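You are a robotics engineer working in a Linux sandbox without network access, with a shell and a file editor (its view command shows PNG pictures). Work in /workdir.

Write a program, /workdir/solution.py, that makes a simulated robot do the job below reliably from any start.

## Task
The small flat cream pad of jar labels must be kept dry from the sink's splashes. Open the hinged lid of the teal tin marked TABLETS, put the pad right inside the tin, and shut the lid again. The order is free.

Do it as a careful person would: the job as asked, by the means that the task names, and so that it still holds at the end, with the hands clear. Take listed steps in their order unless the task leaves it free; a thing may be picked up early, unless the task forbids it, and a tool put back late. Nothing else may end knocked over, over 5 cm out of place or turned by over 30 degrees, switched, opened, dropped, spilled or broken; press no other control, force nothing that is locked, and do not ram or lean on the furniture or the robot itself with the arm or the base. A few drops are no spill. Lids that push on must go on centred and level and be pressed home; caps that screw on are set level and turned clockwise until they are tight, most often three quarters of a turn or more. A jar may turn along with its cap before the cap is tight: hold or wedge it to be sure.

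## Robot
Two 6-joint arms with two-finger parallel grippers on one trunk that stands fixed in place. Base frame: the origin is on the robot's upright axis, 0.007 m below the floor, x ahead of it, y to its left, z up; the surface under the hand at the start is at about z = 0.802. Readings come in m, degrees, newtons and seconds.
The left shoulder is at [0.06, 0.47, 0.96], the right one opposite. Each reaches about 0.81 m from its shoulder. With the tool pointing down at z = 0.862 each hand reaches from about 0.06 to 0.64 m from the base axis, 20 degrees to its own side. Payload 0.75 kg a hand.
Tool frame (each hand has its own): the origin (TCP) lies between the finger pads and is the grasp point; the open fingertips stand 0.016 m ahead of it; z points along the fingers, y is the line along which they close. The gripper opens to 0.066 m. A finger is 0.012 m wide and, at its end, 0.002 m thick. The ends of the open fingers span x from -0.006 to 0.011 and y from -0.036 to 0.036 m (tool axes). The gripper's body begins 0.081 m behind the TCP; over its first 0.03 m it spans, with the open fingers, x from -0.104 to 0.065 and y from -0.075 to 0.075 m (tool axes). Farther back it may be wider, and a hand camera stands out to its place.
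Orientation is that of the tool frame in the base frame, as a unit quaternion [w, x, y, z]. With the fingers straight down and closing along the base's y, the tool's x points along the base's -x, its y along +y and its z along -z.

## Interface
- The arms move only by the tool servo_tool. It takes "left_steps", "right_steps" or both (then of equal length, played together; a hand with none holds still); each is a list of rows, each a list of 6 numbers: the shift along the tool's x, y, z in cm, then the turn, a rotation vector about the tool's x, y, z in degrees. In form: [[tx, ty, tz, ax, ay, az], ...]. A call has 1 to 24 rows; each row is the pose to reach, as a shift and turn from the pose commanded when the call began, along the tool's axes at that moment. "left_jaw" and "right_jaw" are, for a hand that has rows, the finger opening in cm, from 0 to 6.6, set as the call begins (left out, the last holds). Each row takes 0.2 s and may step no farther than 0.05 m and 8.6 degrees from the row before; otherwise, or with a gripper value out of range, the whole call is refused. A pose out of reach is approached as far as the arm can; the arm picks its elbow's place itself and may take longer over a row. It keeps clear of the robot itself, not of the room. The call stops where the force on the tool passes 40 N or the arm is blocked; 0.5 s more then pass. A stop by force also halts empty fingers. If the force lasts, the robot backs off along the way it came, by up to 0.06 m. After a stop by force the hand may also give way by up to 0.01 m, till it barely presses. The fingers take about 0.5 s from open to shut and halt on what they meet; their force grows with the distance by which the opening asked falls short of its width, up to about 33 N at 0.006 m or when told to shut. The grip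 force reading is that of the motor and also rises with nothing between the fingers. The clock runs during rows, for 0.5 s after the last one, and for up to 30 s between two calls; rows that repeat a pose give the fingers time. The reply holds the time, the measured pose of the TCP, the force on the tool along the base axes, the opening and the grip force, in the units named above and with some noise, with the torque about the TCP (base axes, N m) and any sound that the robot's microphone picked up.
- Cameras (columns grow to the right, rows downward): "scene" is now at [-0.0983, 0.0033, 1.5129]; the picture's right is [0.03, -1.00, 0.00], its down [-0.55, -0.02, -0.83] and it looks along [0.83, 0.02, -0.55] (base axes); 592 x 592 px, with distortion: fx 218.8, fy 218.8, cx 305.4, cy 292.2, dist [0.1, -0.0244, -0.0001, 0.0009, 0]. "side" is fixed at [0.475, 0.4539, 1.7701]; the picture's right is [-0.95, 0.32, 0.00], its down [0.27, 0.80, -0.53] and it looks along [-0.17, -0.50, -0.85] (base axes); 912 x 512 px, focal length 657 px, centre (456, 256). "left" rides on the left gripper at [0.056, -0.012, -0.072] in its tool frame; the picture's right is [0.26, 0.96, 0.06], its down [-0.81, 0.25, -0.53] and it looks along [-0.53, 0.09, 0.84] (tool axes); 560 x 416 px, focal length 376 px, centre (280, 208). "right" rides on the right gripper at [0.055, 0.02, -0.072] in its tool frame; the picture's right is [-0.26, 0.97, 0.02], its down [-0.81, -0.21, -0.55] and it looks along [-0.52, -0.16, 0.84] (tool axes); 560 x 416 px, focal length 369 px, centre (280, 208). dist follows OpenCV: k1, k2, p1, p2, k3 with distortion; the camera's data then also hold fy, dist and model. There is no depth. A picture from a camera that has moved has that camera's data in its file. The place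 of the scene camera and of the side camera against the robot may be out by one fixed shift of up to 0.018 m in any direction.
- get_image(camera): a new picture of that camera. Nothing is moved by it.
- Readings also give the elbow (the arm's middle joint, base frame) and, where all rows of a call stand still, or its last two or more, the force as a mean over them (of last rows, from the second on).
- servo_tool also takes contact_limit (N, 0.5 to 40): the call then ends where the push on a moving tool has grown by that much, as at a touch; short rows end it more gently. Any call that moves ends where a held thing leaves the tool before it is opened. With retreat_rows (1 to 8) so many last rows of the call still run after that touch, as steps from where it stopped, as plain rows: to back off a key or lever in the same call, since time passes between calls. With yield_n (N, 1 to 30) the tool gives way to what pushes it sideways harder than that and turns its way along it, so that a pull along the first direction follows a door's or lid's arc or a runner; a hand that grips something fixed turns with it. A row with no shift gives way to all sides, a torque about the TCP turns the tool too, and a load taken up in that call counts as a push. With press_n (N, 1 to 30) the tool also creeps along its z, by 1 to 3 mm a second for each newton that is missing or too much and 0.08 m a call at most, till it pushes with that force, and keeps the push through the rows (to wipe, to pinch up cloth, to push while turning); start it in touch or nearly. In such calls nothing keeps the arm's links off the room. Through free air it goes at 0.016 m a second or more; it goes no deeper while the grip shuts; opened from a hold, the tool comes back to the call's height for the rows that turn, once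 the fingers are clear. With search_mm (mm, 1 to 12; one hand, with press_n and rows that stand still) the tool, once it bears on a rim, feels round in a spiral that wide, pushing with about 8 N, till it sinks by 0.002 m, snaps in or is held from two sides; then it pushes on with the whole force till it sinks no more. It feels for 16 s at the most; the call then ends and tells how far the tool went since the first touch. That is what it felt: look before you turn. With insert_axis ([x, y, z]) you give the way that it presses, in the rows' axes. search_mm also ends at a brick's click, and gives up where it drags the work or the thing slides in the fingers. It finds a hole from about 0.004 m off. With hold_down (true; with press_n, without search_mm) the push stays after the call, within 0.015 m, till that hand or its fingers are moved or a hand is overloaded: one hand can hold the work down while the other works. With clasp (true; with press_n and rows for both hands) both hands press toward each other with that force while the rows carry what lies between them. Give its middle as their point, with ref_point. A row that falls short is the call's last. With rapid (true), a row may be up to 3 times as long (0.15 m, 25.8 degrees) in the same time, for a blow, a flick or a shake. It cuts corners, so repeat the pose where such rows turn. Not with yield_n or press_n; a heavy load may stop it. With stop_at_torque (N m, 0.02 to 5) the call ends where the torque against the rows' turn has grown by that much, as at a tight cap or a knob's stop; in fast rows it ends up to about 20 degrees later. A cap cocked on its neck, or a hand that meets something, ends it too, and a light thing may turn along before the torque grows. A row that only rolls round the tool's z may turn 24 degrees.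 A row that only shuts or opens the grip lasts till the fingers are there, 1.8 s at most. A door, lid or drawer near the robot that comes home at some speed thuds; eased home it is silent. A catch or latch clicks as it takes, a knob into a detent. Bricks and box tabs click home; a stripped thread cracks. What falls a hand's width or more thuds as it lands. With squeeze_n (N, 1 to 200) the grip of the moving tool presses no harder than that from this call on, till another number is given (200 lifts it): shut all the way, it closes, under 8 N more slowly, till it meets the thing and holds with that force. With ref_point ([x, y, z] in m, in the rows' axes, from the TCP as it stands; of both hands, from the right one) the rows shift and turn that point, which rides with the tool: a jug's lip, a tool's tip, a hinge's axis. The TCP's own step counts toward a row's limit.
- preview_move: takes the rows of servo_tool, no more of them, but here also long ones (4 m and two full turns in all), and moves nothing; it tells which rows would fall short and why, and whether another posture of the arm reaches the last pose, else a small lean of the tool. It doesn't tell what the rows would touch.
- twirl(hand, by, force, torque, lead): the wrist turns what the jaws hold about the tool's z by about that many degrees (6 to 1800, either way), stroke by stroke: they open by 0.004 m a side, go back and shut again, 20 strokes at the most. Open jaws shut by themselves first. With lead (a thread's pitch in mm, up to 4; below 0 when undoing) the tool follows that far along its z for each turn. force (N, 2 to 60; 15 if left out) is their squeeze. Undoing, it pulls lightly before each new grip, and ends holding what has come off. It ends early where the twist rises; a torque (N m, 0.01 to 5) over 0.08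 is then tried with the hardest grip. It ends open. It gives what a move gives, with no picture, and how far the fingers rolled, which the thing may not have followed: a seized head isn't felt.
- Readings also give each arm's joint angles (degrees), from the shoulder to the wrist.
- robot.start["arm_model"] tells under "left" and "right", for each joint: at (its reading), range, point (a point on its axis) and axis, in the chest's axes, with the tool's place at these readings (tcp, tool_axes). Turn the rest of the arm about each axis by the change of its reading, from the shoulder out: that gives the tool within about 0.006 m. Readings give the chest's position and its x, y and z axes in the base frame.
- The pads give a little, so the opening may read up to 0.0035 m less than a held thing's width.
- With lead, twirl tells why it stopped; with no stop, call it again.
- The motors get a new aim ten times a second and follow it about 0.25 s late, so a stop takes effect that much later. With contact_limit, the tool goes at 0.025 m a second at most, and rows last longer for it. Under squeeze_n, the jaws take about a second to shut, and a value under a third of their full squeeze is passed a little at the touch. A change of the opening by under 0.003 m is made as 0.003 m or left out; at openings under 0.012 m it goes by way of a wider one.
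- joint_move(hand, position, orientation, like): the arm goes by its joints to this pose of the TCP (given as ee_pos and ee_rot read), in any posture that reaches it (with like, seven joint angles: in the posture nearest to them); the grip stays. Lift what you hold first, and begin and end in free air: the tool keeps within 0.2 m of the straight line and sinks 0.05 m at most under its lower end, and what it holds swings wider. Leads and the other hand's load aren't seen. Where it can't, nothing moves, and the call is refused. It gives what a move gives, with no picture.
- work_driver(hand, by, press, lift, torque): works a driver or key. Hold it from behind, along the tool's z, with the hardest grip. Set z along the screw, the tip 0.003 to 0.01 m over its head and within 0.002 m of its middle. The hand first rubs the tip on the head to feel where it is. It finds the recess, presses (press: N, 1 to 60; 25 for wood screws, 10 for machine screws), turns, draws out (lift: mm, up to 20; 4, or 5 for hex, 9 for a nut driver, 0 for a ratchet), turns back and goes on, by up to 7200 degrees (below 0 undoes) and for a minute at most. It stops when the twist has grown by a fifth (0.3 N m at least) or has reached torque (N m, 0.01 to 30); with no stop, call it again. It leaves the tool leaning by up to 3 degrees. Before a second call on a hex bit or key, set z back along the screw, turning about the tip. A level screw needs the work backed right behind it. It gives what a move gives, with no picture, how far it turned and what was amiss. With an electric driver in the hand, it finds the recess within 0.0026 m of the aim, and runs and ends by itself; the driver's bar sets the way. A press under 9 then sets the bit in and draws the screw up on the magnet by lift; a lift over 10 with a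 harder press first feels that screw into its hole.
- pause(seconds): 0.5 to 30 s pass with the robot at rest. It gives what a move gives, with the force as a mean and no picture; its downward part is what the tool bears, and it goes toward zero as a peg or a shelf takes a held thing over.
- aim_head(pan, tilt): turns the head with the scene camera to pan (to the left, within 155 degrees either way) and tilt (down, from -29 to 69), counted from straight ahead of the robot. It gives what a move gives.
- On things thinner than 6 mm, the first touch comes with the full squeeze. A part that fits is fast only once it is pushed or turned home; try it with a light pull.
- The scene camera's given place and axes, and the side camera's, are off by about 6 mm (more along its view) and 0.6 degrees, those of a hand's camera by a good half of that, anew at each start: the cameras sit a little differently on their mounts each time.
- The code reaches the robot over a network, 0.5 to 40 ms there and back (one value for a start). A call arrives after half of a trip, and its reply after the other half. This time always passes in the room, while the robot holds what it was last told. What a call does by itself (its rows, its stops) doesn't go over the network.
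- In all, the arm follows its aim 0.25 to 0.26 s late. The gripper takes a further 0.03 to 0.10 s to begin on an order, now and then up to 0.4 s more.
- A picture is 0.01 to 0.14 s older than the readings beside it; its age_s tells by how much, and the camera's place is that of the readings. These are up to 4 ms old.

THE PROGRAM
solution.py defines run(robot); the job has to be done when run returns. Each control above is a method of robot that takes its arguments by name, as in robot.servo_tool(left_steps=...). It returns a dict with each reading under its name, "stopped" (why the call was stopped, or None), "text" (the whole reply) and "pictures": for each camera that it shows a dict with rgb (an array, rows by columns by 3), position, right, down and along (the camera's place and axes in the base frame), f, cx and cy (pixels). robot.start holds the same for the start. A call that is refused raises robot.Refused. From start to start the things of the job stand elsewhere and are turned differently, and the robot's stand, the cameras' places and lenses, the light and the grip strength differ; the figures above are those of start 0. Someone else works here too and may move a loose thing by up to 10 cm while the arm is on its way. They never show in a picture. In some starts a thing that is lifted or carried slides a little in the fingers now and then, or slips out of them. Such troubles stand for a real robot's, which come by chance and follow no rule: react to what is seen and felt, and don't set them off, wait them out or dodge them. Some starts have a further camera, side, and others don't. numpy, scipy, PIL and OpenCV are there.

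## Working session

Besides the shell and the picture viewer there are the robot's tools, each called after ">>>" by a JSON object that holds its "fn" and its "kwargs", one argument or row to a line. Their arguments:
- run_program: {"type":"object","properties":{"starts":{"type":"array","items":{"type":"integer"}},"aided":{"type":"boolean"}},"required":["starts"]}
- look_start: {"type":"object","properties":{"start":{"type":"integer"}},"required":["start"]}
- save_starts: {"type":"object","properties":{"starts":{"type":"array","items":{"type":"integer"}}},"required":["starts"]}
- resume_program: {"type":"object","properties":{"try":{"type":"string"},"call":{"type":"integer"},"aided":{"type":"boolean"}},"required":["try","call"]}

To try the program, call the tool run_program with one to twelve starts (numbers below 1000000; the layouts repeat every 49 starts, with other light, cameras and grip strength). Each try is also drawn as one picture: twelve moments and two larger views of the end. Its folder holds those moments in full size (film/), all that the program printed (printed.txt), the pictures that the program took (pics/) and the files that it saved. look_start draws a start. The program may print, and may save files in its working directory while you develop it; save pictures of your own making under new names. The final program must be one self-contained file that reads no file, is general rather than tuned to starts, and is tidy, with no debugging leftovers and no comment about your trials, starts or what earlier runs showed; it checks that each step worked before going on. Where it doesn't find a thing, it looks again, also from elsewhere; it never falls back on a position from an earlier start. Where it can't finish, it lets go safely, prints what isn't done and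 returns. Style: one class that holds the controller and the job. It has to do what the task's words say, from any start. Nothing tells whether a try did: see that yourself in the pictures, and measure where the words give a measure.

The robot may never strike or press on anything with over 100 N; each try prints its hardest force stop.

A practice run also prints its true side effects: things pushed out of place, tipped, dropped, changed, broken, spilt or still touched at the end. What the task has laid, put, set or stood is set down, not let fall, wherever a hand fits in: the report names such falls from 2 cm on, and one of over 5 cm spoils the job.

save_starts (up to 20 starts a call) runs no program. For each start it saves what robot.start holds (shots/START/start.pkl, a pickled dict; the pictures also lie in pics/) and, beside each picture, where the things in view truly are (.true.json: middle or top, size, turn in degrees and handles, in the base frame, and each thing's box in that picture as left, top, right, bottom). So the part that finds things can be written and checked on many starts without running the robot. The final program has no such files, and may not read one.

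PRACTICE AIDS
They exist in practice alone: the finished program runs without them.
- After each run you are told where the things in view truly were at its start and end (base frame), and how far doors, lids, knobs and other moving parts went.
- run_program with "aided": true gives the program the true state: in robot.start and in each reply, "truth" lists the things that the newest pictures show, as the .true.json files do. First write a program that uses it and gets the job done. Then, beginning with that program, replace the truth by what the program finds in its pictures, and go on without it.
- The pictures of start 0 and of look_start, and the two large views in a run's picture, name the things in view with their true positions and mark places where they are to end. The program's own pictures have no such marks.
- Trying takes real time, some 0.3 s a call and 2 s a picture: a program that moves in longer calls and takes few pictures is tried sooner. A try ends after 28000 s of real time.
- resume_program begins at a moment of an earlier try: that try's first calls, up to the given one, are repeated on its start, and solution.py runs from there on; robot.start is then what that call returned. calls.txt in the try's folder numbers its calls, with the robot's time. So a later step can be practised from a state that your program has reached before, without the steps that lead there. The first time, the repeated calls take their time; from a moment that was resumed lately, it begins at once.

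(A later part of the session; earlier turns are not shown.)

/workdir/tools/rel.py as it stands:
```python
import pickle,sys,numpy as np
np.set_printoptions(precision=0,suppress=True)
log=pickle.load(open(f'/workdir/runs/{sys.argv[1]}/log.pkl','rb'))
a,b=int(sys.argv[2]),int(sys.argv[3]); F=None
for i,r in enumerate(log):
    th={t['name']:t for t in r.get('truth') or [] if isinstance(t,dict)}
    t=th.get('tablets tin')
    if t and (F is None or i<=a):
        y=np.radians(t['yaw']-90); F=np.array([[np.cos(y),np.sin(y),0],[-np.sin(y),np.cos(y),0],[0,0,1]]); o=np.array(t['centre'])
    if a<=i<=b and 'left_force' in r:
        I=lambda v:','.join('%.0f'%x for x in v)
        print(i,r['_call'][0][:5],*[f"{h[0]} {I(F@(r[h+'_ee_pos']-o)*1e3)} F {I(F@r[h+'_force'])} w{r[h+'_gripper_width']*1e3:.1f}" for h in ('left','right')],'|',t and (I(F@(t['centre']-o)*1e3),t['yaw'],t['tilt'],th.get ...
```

```bash
cd /workdir && awk '$1>=16 && $1<=46' runs/080_start114/fits.txt | cut -c1-170; python3 tools/rel.py 080_start114 28 40; python3 - <<'E'
import pickle,cv2,numpy as np,glob
P='/workdir/runs/080_start114/'
fs=[f for f in sorted(glob.glob(P+'fit_0[23]*tin*'))][-2:]
cv2.imwrite('/workdir/v/a.png',np.hstack([cv2.imread(f) for f in fs])); print(fs)
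E
```

```text
17 tin/left [0.97] at 0.467 0.052 126 z0 0.910 lid -0.1 rel [ 8. 19.  3.] S6
19 pad/left [0.98] at 0.466 0.263 -180 z0 0.909 lid -0.1 poise [ 0.  0. -0.] rel [ 8.  6. -3.] S3
19 inside False [218. 171.   6.]
19 release the catch left [-3, -75] (array([ 0.4663,  0.0023,  0.1278, -0.0152, -0.    ]), array([ 0.0008, -1.0021,  0.9779,  0.9425,  0.0139]))
22 tin/right [0.79, 0.8, 0.79] at 0.475 0.061 128 z0 0.911 lid -0.0 rel [ 1. 22.  3.] S8
22 tin/right [0.81, 0.81] at 0.475 0.061 128 z0 0.911 lid 0.1 rel [ 1.  0. -0.] S6
26 tin/left [0.96] at 0.477 0.063 127 z0 0.914 lid -0.1 rel [-1.  3.  3.] S4
28 tin/left [0.88] at 0.478 0.063 127 z0 0.913 lid -0.1 rel [-1.  1. -0.] S1
29 tin/right [0.73, 0.73, 0.75] at 0.478 0.063 127 z0 0.913 lid -0.1 rel [-2.  1. -4.] S1
35 ('hold', 0.4)  r 8,1,-8 F -1,-2,5 w 13.9 | tin [0.469, 0.085, 0.934] -145.0 0 lid 0.0
36 ('hold', 0.7)  r 14,5,-22 F -6,-2,14 w 13.9 | tin [0.465, 0.09, 0.934] -146.0 0 lid 0.0
40 released  | tin [0.462, 0.095, 0.934] -146.0 0 lid 0.0
44 tin/left [0.95] at 0.457 0.090 124 z0 0.912 lid 1.1 rel [-20.  11.  -0.] S15
46 tin/left [0.91] at 0.457 0.089 124 z0 0.912 lid 1.0 rel [-0. -0.  0.] S1
46 drag -2 0.3 {'left': array([ 0.  ,  0.35, -1.7 ,  0.7 , -1.  ]), 'right': array([ 0.  ,  0.35, -1.5 ,  0.78, -1.  ])}
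30 servo l 102,12,52 F -0,-1,7 w66.1 r -68,5,71 F 1,9,2 w14.2 | ('0,0,0', -144.0, 0, 0.0) 
31 servo l 102,12,52 F -2,-0,8 w66.1 r -70,6,40 F -2,-4,5 w14.2 | ('0,0,0', -144.0, 0, 0.0) 
32 servo l 102,12,52 F -1,-2,7 w66.1 r -69,7,39 F -0,-23,-4 w14.2 | ('0,0,0', -144.0, 0, 0.0) 
33 servo l 102,12,52 F -1,-2,8 w66.1 r -61,6,38 F -3,18,0 w14.2 | ('1,-1,0', -144.0, 0, 0.0) 
34 servo l 102,12,52 F -1,-1,7 w66.1 r -59,4,37 F -4,-3,7 w14.5 | ('2,-0,0', -144.0, 0, 0.0) 
35 servo l 102,12,52 F -1,-1,7 w66.1 r -49,8,27 F -1,-2,5 w13.9 | ('25,-2,0', -145.0, 0, 0.0) 
36 servo l 102,12,52 F -2,-0,7 w66.1 r -43,12,13 F -6,-3,14 w13.9 | ('31,-2,0', -146.0, 0, 0.0) 
37 servo l 102,12,52 F -1,-2,7 w66.1 r -43,13,12 F -2,12,-4 w13.9 | ('31,-2,0', -146.0, 0, 0.0) 
38 servo l 102,12,52 F -1,-1,6 w66.1 r -43,13,12 F -2,0,-0 w28.1 | ('37,-2,0', -146.0, 0, 0.0) 
39 servo l 102,12,52 F -1,-1,7 w66.1 r -54,12,70 F 0,-0,-8 w28.1 | ('37,-2,0', -146.0, 0, 0.0) 
40 servo l 117,18,51 F -13,-4,-6 w66.1 r -54,12,70 F 1,1,-7 w28.1 | ('37,-2,0', -146.0, 0, 0.0) 
['/workdir/runs/080_start114/fit_028_tin_left.jpg', '/workdir/runs/080_start114/fit_029_tin_right.jpg']
```

View /workdir/v/a.png

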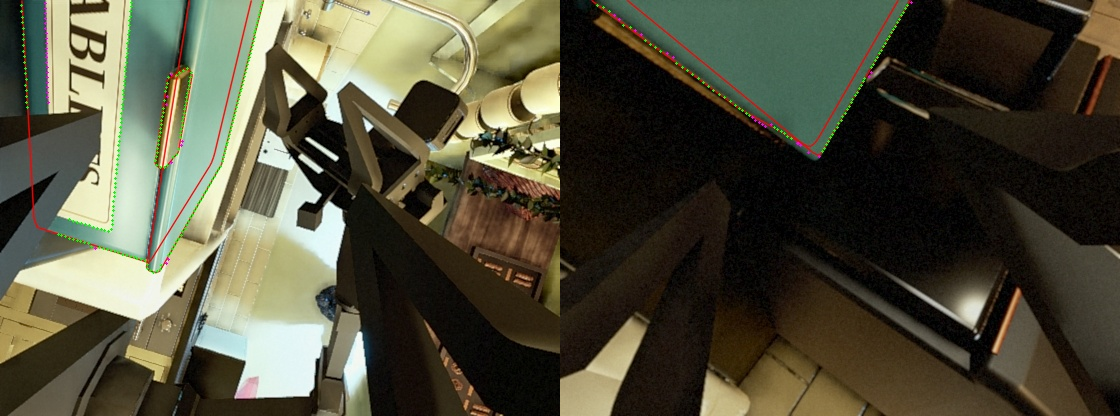

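>>> {"fn": "run_program", "kwargs": {
  "starts": [1036,1037,1038,1039,1040,1041,1042,1043,1044,1045,1046,1047]
}}

```text
start 1036: the program ran to its end; ended at 332 s after 170 calls; force stops 0; side effects: none; picture: runs/081_start1036/film.png
truly, at the start (base frame, m): tablets tin lid middle [0.43, -0.068, 0.972], turned to 10.7 degrees (shut 0.0, open 100.0); pad of jar labels middle [0.422, 0.088, 0.911], turned 11.0 degrees; tablets tin middle [0.43, -0.069, 0.933], turned 13.0 degrees; dishwasher tablet middle [0.39, -0.102, 0.919], turned 108.0 degrees; dishwasher tablet middle [0.377, -0.055, 0.919], turned 103.0 degrees; right fryer dial middle [0.634, 0.039, 1.155], turned to 0.0 degrees (shut 0.0, open 240.0); left fryer dial middle [0.631, 0.214, 1.155], turned to 0.0 degrees (shut 0.0, open 240.0)
truly, at the end (base frame, m): tablets tin lid middle [0.428, -0.068, 0.962], turned to -0.0 degrees (shut 0.0, open 100.0); pad of jar labels middle [0.411, -0.069, 0.93], turned 100.0 degrees; tablets tin middle [0.427, -0.067, 0.933], turned 11.0 degrees; left fryer dial middle [0.631, 0.214, 1.155], turned to 0.0 degrees (shut 0.0, open 240.0)
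truly, parts that move: tablets tin lid turns from 0 (shut) to 100 (open) degrees: 10.7 at the start, -0 to 98.9 on the way, -0 at the end; right fryer dial turns from 0 (shut) to 240 (open) degrees: 0 at the start, 0 to 0 on the way, 0 at the end; left fryer dial turns from 0 (shut) to 240 (open) degrees: 0 at the start, 0 to 0 on the way, 0 at the end; right fryer drawer slides from 0 (shut) to 200 (open) mm: 0 at the start, 0 to 0.1 on the way, 0.1 at the end; left fryer drawer slides from 0 (shut) to 200 (open) mm: 0 at the start, 0 to 0 on the way, 0 at the end; dishwasher door turns from 0 (shut) to 88 (open) degrees: -0 at the start, -0 to -0 on the way, -0 at the end
Trouble: the pad isn't where it was seen.

start 1037: the program ran to its end; ended at 496 s after 271 calls; force stops 1, the hardest at 40 N; side effects: none; picture: runs/081_start1037/film.png
truly, at the start (base frame, m): tablets tin lid middle [0.517, -0.067, 0.968], turned to -0.0 degrees (shut 0.0, open 100.0); pad of jar labels middle [0.524, 0.116, 0.918], turned -106.0 degrees; tablets tin middle [0.516, -0.066, 0.94], turned 54.0 degrees; right fryer dial middle [0.68, -0.063, 1.162], turned to 0.0 degrees (shut 0.0, open 240.0)
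truly, at the end (base frame, m): tablets tin lid middle [0.515, -0.068, 0.968], turned to -0.0 degrees (shut 0.0, open 100.0); pad of jar labels middle [0.516, -0.062, 0.937], turned -147.0 degrees; tablets tin middle [0.515, -0.068, 0.94], turned 54.0 degrees
truly, parts that move: tablets tin lid turns from 0 (shut) to 100 (open) degrees: -0 at the start, -0 to 99.5 on the way, -0 at the end; right fryer dial turns from 0 (shut) to 240 (open) degrees: 0 at the start, 0 to 0 on the way, 0 at the end; right fryer drawer slides from 0 (shut) to 200 (open) mm: -0 at the start, -0 to -0 on the way, 0 at the end; left fryer dial turns from 0 (shut) to 240 (open) degrees: 0 at the start, 0 to 0 on the way, 0 at the end; left fryer drawer slides from 0 (shut) to 200 (open) mm: 0 at the start, 0 to 0 on the way, 0 at the end; dishwasher door turns from 0 (shut) to 88 (open) degrees: -0 at the start, -0 to -0 on the way, -0 at the end

start 1038: the program ran to its end; ended at 269 s after 134 calls; force stops 0; side effects: none; picture: runs/081_start1038/film.png
truly, at the start (base frame, m): tablets tin lid middle [0.473, -0.034, 0.963], turned to -0.0 degrees (shut 0.0, open 100.0); pad of jar labels middle [0.453, 0.09, 0.913], turned -21.0 degrees; tablets tin middle [0.473, -0.035, 0.935], turned -170.0 degrees; left fryer dial middle [0.578, 0.233, 1.157], turned to 0.0 degrees (shut 0.0, open 240.0); right fryer dial middle [0.59, 0.058, 1.157], turned to 0.0 degrees (shut 0.0, open 240.0); left fryer drawer middle [0.62, 0.236, 0.987], slid to 0.0 (shut 0.0, open 0.2); right fryer drawer middle [0.632, 0.061, 0.987], slid to 0.0 (shut 0.0, open 0.2)
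truly, at the end (base frame, m): tablets tin lid middle [0.474, -0.04, 0.963], turned to -0.0 degrees (shut 0.0, open 100.0); pad of jar labels middle [0.463, -0.044, 0.932], turned -26.0 degrees; tablets tin middle [0.474, -0.041, 0.935], turned -173.0 degrees; left fryer dial middle [0.578, 0.233, 1.157], turned to 0.0 degrees (shut 0.0, open 240.0)
truly, parts that move: tablets tin lid turns from 0 (shut) to 100 (open) degrees: -0 at the start, -0 to 91.7 on the way, -0 at the end; left fryer dial turns from 0 (shut) to 240 (open) degrees: 0 at the start, 0 to 0 on the way, 0 at the end; right fryer dial turns from 0 (shut) to 240 (open) degrees: 0 at the start, 0 to 0 on the way, 0 at the end; left fryer drawer slides from 0 (shut) to 200 (open) mm: 0 at the start, 0 to 0 on the way, 0 at the end; right fryer drawer slides from 0 (shut) to 200 (open) mm: 0 at the start, 0 to 0 on the way, 0 at the end; hot tap turns from 0 (shut) to 80 (open) degrees: 0 at the start, 0 to 0 on the way, 0 at the end; dishwasher door turns from 0 (shut) to 88 (open) degrees: -0 at the start, -0 to -0 on the way, -0 at the end

start 1039: the program ran to its end; ended at 478 s after 268 calls; force stops 0; side effects: none; picture: runs/081_start1039/film.png
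truly, at the start (base frame, m): tablets tin lid middle [0.49, -0.015, 0.959], turned to -0.0 degrees (shut 0.0, open 100.0); pad of jar labels middle [0.391, 0.135, 0.908], turned 28.0 degrees; tablets tin middle [0.49, -0.016, 0.93], turned -176.0 degrees; right fryer dial middle [0.596, 0.068, 1.153], turned to 0.0 degrees (shut 0.0, open 240.0); right fryer drawer middle [0.638, 0.067, 0.982], slid to 0.0 (shut 0.0, open 0.2); left fryer drawer middle [0.639, 0.242, 0.982], slid to 0.0 (shut 0.0, open 0.2)
truly, at the end (base frame, m): tablets tin lid middle [0.489, -0.015, 0.959], turned to -0.0 degrees (shut 0.0, open 100.0); pad of jar labels middle [0.482, -0.016, 0.927], turned -23.0 degrees; tablets tin middle [0.489, -0.016, 0.93], turned -176.0 degrees; left fryer dial middle [0.597, 0.243, 1.153], turned to 0.0 degrees (shut 0.0, open 240.0)
truly, parts that move: tablets tin lid turns from 0 (shut) to 100 (open) degrees: -0 at the start, -0 to 98.8 on the way, -0 at the end; right fryer dial turns from 0 (shut) to 240 (open) degrees: 0 at the start, 0 to 0 on the way, 0 at the end; right fryer drawer slides from 0 (shut) to 200 (open) mm: 0 at the start, 0 to 0 on the way, 0 at the end; left fryer drawer slides from 0 (shut) to 200 (open) mm: 0 at the start, 0 to 0 on the way, 0 at the end; left fryer dial turns from 0 (shut) to 240 (open) degrees: 0 at the start, 0 to 0 on the way, 0 at the end; hot tap turns from 0 (shut) to 80 (open) degrees: 0 at the start, 0 to 0 on the way, 0 at the end; dishwasher door turns from 0 (shut) to 88 (open) degrees: -0 at the start, -0 to -0 on the way, -0 at the end

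start 1040: the program ran to its end; ended at 292 s after 137 calls; force stops 0; side effects: none; picture: runs/081_start1040/film.png
truly, at the start (base frame, m): tablets tin lid middle [0.446, -0.017, 0.954], turned to -0.0 degrees (shut 0.0, open 100.0); pad of jar labels middle [0.451, 0.171, 0.903], turned -103.0 degrees; tablets tin middle [0.447, -0.018, 0.925], turned -100.0 degrees; left fryer dial middle [0.574, 0.242, 1.148], turned to 0.0 degrees (shut 0.0, open 240.0); right fryer dial middle [0.573, 0.067, 1.148], turned to 0.0 degrees (shut 0.0, open 240.0); left fryer drawer middle [0.616, 0.242, 0.977], slid to 0.0 (shut 0.0, open 0.2); right fryer drawer middle [0.615, 0.067, 0.977], slid to -0.0 (shut 0.0, open 0.2); air fryer middle [0.709, 0.153, 1.053], turned -90.0 degrees; washing-up bowl middle [0.493, -0.69, 0.864], turned -90.0 degrees; tap spout middle [0.735, -0.549, 1.217], turned to 35.0 degrees (shut -40.0, open 40.0)
truly, at the end (base frame, m): tablets tin lid middle [0.443, -0.017, 0.954], turned to -0.0 degrees (shut 0.0, open 100.0); pad of jar labels middle [0.45, -0.014, 0.922], turned -12.0 degrees; tablets tin middle [0.444, -0.017, 0.925], turned -101.0 degrees; left fryer dial middle [0.574, 0.242, 1.148], turned to 0.0 degrees (shut 0.0, open 240.0)
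truly, parts that move: tablets tin lid turns from 0 (shut) to 100 (open) degrees: -0 at the start, -0 to 98.8 on the way, -0 at the end; left fryer dial turns from 0 (shut) to 240 (open) degrees: 0 at the start, 0 to 0 on the way, 0 at the end; right fryer dial turns from 0 (shut) to 240 (open) degrees: 0 at the start, 0 to 0 on the way, 0 at the end; left fryer drawer slides from 0 (shut) to 200 (open) mm: 0 at the start, 0 to 0 on the way, 0 at the end; right fryer drawer slides from 0 (shut) to 200 (open) mm: -0 at the start, -0 to -0 on the way, -0 at the end; tap spout turns from -40 (shut) to 40 (open) degrees: 35 at the start, 35 to 35 on the way, 35 at the end; dishwasher door turns from 0 (shut) to 88 (open) degrees: -0 at the start, -0 to -0 on the way, -0 at the end; hot tap turns from 0 (shut) to 80 (open) degrees: 0 at the start, 0 to 0 on the way, 0 at the end
Trouble: the pad isn't where it was seen.

start 1041: the program ran to its end; ended at 263 s after 141 calls; force stops 0; side effects: none; picture: runs/081_start1041/film.png
truly, at the start (base frame, m): tablets tin lid middle [0.463, 0.054, 0.957], turned to 0.0 degrees (shut 0.0, open 100.0); pad of jar labels middle [0.395, 0.199, 0.906], turned -67.0 degrees; tablets tin middle [0.463, 0.053, 0.928], turned -176.0 degrees; right fryer dial middle [0.64, 0.087, 1.15], turned to 0.0 degrees (shut 0.0, open 240.0); left fryer dial middle [0.638, 0.262, 1.15], turned to 0.0 degrees (shut 0.0, open 240.0)
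truly, at the end (base frame, m): tablets tin lid middle [0.463, 0.046, 0.956], turned to 0.0 degrees (shut 0.0, open 100.0); pad of jar labels middle [0.46, 0.041, 0.925], turned -88.0 degrees; tablets tin middle [0.463, 0.045, 0.928], turned -178.0 degrees; left fryer dial middle [0.638, 0.262, 1.15], turned to 0.0 degrees (shut 0.0, open 240.0)
truly, parts that move: tablets tin lid turns from 0 (shut) to 100 (open) degrees: 0 at the start, 0 to 91.9 on the way, 0 at the end; right fryer dial turns from 0 (shut) to 240 (open) degrees: 0 at the start, 0 to 0 on the way, 0 at the end; left fryer dial turns from 0 (shut) to 240 (open) degrees: 0 at the start, 0 to 0 on the way, 0 at the end; left fryer drawer slides from 0 (shut) to 200 (open) mm: 0 at the start, 0 to 0 on the way, 0 at the end; right fryer drawer slides from 0 (shut) to 200 (open) mm: 0 at the start, 0 to 0 on the way, 0 at the end; dishwasher door turns from 0 (shut) to 88 (open) degrees: -0 at the start, -0 to -0 on the way, -0 at the end
Trouble: the pad isn't between the fingers.

start 1042: the program ran to its end; ended at 225 s after 119 calls; force stops 0; side effects: none; picture: runs/081_start1042/film.png
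truly, at the start (base frame, m): tablets tin lid middle [0.416, -0.039, 0.96], turned to -0.0 degrees (shut 0.0, open 100.0); pad of jar labels middle [0.415, 0.239, 0.91], turned 21.0 degrees; tablets tin middle [0.416, -0.04, 0.932], turned 172.0 degrees; left fryer dial middle [0.647, 0.206, 1.154], turned to 0.0 degrees (shut 0.0, open 240.0); right fryer dial middle [0.632, 0.032, 1.154], turned to 0.0 degrees (shut 0.0, open 240.0); washing-up bowl middle [0.495, -0.717, 0.871], turned -95.0 degrees
truly, at the end (base frame, m): tablets tin lid middle [0.416, -0.037, 0.96], turned to -0.0 degrees (shut 0.0, open 100.0); pad of jar labels middle [0.407, -0.035, 0.929], turned -97.0 degrees; tablets tin middle [0.416, -0.038, 0.932], turned 173.0 degrees
truly, parts that move: tablets tin lid turns from 0 (shut) to 100 (open) degrees: -0 at the start, -0 to 98.8 on the way, -0 at the end; left fryer dial turns from 0 (shut) to 240 (open) degrees: 0 at the start, 0 to 0 on the way, 0 at the end; right fryer dial turns from 0 (shut) to 240 (open) degrees: 0 at the start, 0 to 0 on the way, 0 at the end; right fryer drawer slides from 0 (shut) to 200 (open) mm: 0 at the start, 0 to 0 on the way, 0 at the end; left fryer drawer slides from 0 (shut) to 200 (open) mm: 0 at the start, 0 to 0 on the way, 0 at the end; dishwasher door turns from 0 (shut) to 88 (open) degrees: -0 at the start, -0 to -0 on the way, -0 at the end

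start 1043: the program ran to its end; ended at 374 s after 197 calls; force stops 0; side effects: none; picture: runs/081_start1043/film.png
truly, at the start (base frame, m): tablets tin lid middle [0.477, 0.004, 0.96], turned to -0.0 degrees (shut 0.0, open 100.0); pad of jar labels middle [0.562, 0.2, 0.909], turned 171.0 degrees; tablets tin middle [0.476, 0.005, 0.931], turned 24.0 degrees; right fryer dial middle [0.635, 0.086, 1.153], turned to 0.0 degrees (shut 0.0, open 240.0); left fryer dial middle [0.641, 0.261, 1.153], turned to 0.0 degrees (shut 0.0, open 240.0); washing-up bowl middle [0.519, -0.666, 0.87], turned -92.0 degrees
truly, at the end (base frame, m): tablets tin lid middle [0.474, 0.008, 0.96], turned to -0.0 degrees (shut 0.0, open 100.0); pad of jar labels middle [0.487, 0.018, 0.928], turned 9.0 degrees; tablets tin middle [0.474, 0.008, 0.931], turned 24.0 degrees; left fryer dial middle [0.641, 0.261, 1.153], turned to 0.0 degrees (shut 0.0, open 240.0)
truly, parts that move: tablets tin lid turns from 0 (shut) to 100 (open) degrees: -0 at the start, -0 to 98.4 on the way, -0 at the end; right fryer dial turns from 0 (shut) to 240 (open) degrees: 0 at the start, 0 to 0 on the way, 0 at the end; left fryer dial turns from 0 (shut) to 240 (open) degrees: 0 at the start, 0 to 0 on the way, 0 at the end; right fryer drawer slides from 0 (shut) to 200 (open) mm: 0 at the start, 0 to 0 on the way, 0 at the end; left fryer drawer slides from 0 (shut) to 200 (open) mm: 0 at the start, 0 to 0 on the way, 0 at the end; hot tap turns from 0 (shut) to 80 (open) degrees: 0 at the start, 0 to 0 on the way, 0 at the end; dishwasher door turns from 0 (shut) to 88 (open) degrees: -0 at the start, -0 to -0 on the way, -0 at the end

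start 1044: the program ran to its end; ended at 145 s after 74 calls; force stops 0; side effects: none; picture: runs/081_start1044/film.png
truly, at the start (base frame, m): tablets tin lid middle [0.366, -0.022, 0.97], turned to 8.5 degrees (shut 0.0, open 100.0); pad of jar labels middle [0.368, 0.159, 0.91], turned 175.0 degrees; tablets tin middle [0.366, -0.022, 0.932], turned -82.0 degrees; dishwasher tablet middle [0.347, -0.071, 0.919], turned 9.0 degrees; dishwasher tablet middle [0.337, 0.021, 0.919], turned 13.0 degrees; dishwasher tablet middle [0.342, -0.026, 0.919], turned 12.0 degrees; right fryer dial middle [0.56, 0.047, 1.155], turned to 0.0 degrees (shut 0.0, open 240.0); left fryer dial middle [0.554, 0.222, 1.155], turned to 0.0 degrees (shut 0.0, open 240.0); right fryer drawer middle [0.602, 0.049, 0.984], slid to 0.0 (shut 0.0, open 0.2); left fryer drawer middle [0.596, 0.223, 0.984], slid to 0.0 (shut 0.0, open 0.2)
truly, at the end (base frame, m): tablets tin lid middle [0.365, -0.022, 0.961], turned to -0.0 degrees (shut 0.0, open 100.0); pad of jar labels middle [0.368, -0.019, 0.929], turned -172.0 degrees; tablets tin middle [0.366, -0.022, 0.932], turned -82.0 degrees; left fryer dial middle [0.554, 0.222, 1.155], turned to 0.0 degrees (shut 0.0, open 240.0)
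truly, parts that move: tablets tin lid turns from 0 (shut) to 100 (open) degrees: 8.5 at the start, -0 to 98.4 on the way, -0 at the end; right fryer dial turns from 0 (shut) to 240 (open) degrees: 0 at the start, 0 to 0 on the way, 0 at the end; left fryer dial turns from 0 (shut) to 240 (open) degrees: 0 at the start, 0 to 0 on the way, 0 at the end; right fryer drawer slides from 0 (shut) to 200 (open) mm: 0 at the start, 0 to 0 on the way, 0 at the end; left fryer drawer slides from 0 (shut) to 200 (open) mm: 0 at the start, 0 to 0 on the way, 0 at the end; dishwasher door turns from 0 (shut) to 88 (open) degrees: -0 at the start, -0 to -0 on the way, -0 at the end

start 1045: the program ran to its end; ended at 453 s after 264 calls; force stops 0; side effects: none; picture: runs/081_start1045/film.png
truly, at the start (base frame, m): tablets tin lid middle [0.481, 0.065, 0.963], turned to 0.0 degrees (shut 0.0, open 100.0); pad of jar labels middle [0.484, 0.274, 0.912], turned -179.0 degrees; tablets tin middle [0.482, 0.064, 0.934], turned -144.0 degrees; left fryer dial middle [0.627, 0.309, 1.156], turned to 0.0 degrees (shut 0.0, open 240.0); right fryer dial middle [0.637, 0.134, 1.156], turned to 0.0 degrees (shut 0.0, open 240.0)
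truly, at the end (base frame, m): tablets tin lid middle [0.476, 0.045, 0.963], turned to 0.0 degrees (shut 0.0, open 100.0); pad of jar labels middle [0.472, 0.04, 0.931], turned 127.0 degrees; tablets tin middle [0.477, 0.044, 0.934], turned -143.0 degrees; left fryer dial middle [0.627, 0.309, 1.156], turned to 0.0 degrees (shut 0.0, open 240.0)
truly, parts that move: tablets tin lid turns from 0 (shut) to 100 (open) degrees: 0 at the start, 0 to 97.9 on the way, 0 at the end; left fryer dial turns from 0 (shut) to 240 (open) degrees: 0 at the start, 0 to 0 on the way, 0 at the end; right fryer dial turns from 0 (shut) to 240 (open) degrees: 0 at the start, 0 to 0 on the way, 0 at the end; right fryer drawer slides from 0 (shut) to 200 (open) mm: 0 at the start, 0 to 0 on the way, 0 at the end; left fryer drawer slides from 0 (shut) to 200 (open) mm: 0 at the start, 0 to 0 on the way, 0 at the end; dishwasher door turns from 0 (shut) to 88 (open) degrees: -0 at the start, -0 to -0 on the way, -0 at the end

start 1046: the program ran to its end; ended at 157 s after 78 calls; force stops 0; side effects: none; picture: runs/081_start1046/film.png
truly, at the start (base frame, m): tablets tin lid middle [0.421, -0.017, 0.968], turned to 14.5 degrees (shut 0.0, open 100.0); pad of jar labels middle [0.421, 0.242, 0.903], turned 123.0 degrees; tablets tin middle [0.419, -0.018, 0.925], turned -79.0 degrees; left fryer dial middle [0.565, 0.203, 1.148], turned to 0.0 degrees (shut 0.0, open 240.0); right fryer dial middle [0.562, 0.028, 1.148], turned to 0.0 degrees (shut 0.0, open 240.0); dishwasher tablet middle [0.388, 0.024, 0.912], turned 15.0 degrees; dishwasher tablet middle [0.435, 0.034, 0.912], turned 10.0 degrees; dishwasher tablet middle [0.395, -0.023,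 0.912], turned 15.0 degrees; left fryer drawer middle [0.607, 0.202, 0.977], slid to 0.0 (shut 0.0, open 0.2); dishwasher tablet middle [0.403, -0.068, 0.912], turned 12.0 degrees; dishwasher tablet middle [0.451, -0.062, 0.912], turned 10.0 degrees; right fryer drawer middle [0.604, 0.027, 0.977], slid to 0.0 (shut 0.0, open 0.2); air fryer middle [0.698, 0.113, 1.053], turned -91.0 degrees; tap spout middle [0.716, -0.59, 1.217], turned to 35.0 degrees (shut -40.0, open 40.0); washing-up bowl middle [0.473, -0.728, 0.864], turned -91.0 degrees
truly, at the end (base frame, m): tablets tin lid middle [0.418, -0.018, 0.954], turned to -0.0 degrees (shut 0.0, open 100.0); pad of jar labels middle [0.417, -0.023, 0.922], turned -170.0 degrees; tablets tin middle [0.419, -0.018, 0.925], turned -79.0 degrees; left fryer dial middle [0.565, 0.203, 1.148], turned to 0.0 degrees (shut 0.0, open 240.0)
truly, parts that move: tablets tin lid turns from 0 (shut) to 100 (open) degrees: 14.5 at the start, -0 to 91.2 on the way, -0 at the end; left fryer dial turns from 0 (shut) to 240 (open) degrees: 0 at the start, 0 to 0 on the way, 0 at the end; right fryer dial turns from 0 (shut) to 240 (open) degrees: 0 at the start, 0 to 0 on the way, 0 at the end; left fryer drawer slides from 0 (shut) to 200 (open) mm: 0 at the start, 0 to 0 on the way, 0 at the end; right fryer drawer slides from 0 (shut) to 200 (open) mm: 0 at the start, 0 to 0 on the way, 0 at the end; tap spout turns from -40 (shut) to 40 (open) degrees: 35 at the start, 35 to 35 on the way, 35 at the end

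start 1047: the program ran to its end; ended at 149 s after 77 calls; force stops 0; side effects: none; picture: runs/081_start1047/film.png
truly, at the start (base frame, m): tablets tin lid middle [0.345, 0.005, 0.983], turned to 13.9 degrees (shut 0.0, open 100.0); pad of jar labels middle [0.354, 0.302, 0.918], turned 91.0 degrees; tablets tin middle [0.347, 0.005, 0.94], turned 93.0 degrees; left fryer dial middle [0.529, 0.271, 1.163], turned to 0.0 degrees (shut 0.0, open 240.0); right fryer dial middle [0.546, 0.097, 1.163], turned to 0.0 degrees (shut 0.0, open 240.0); dishwasher tablet middle [0.321, 0.053, 0.927], turned -178.0 degrees; dishwasher tablet middle [0.37, 0.052, 0.927], turned -176.0 degrees; left fryer drawer middle [0.571, 0.275, 0.992], slid to 0.0 (shut 0.0, open 0.2); dishwasher tablet middle [0.324, -0.045, 0.927], turned -178.0 degrees; dishwasher tablet middle [0.372, -0.04, 0.927], turned -172.0 degrees; right fryer drawer middle [0.588, 0.101, 0.992], slid to 0.0 (shut 0.0, open 0.2); air fryer middle [0.672, 0.197, 1.068], turned -85.0 degrees; washing-up bowl middle [0.543, -0.665, 0.879], turned -85.0 degrees
truly, at the end (base frame, m): tablets tin lid middle [0.348, 0.005, 0.969], turned to -0.0 degrees (shut 0.0, open 100.0); pad of jar labels middle [0.342, 0.011, 0.937], turned -120.0 degrees; tablets tin middle [0.347, 0.005, 0.94], turned 93.0 degrees; left fryer dial middle [0.529, 0.271, 1.163], turned to 0.0 degrees (shut 0.0, open 240.0); left fryer drawer middle [0.571, 0.275, 0.992], slid to 0.0 (shut 0.0, open 0.2)
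truly, parts that move: tablets tin lid turns from 0 (shut) to 100 (open) degrees: 13.9 at the start, -0 to 95.8 on the way, -0 at the end; left fryer dial turns from 0 (shut) to 240 (open) degrees: 0 at the start, 0 to 0 on the way, 0 at the end; right fryer dial turns from 0 (shut) to 240 (open) degrees: 0 at the start, 0 to 0 on the way, 0 at the end; left fryer drawer slides from 0 (shut) to 200 (open) mm: 0 at the start, 0 to 0 on the way, 0 at the end; right fryer drawer slides from 0 (shut) to 200 (open) mm: 0 at the start, 0 to 0 on the way, 0 at the end
```

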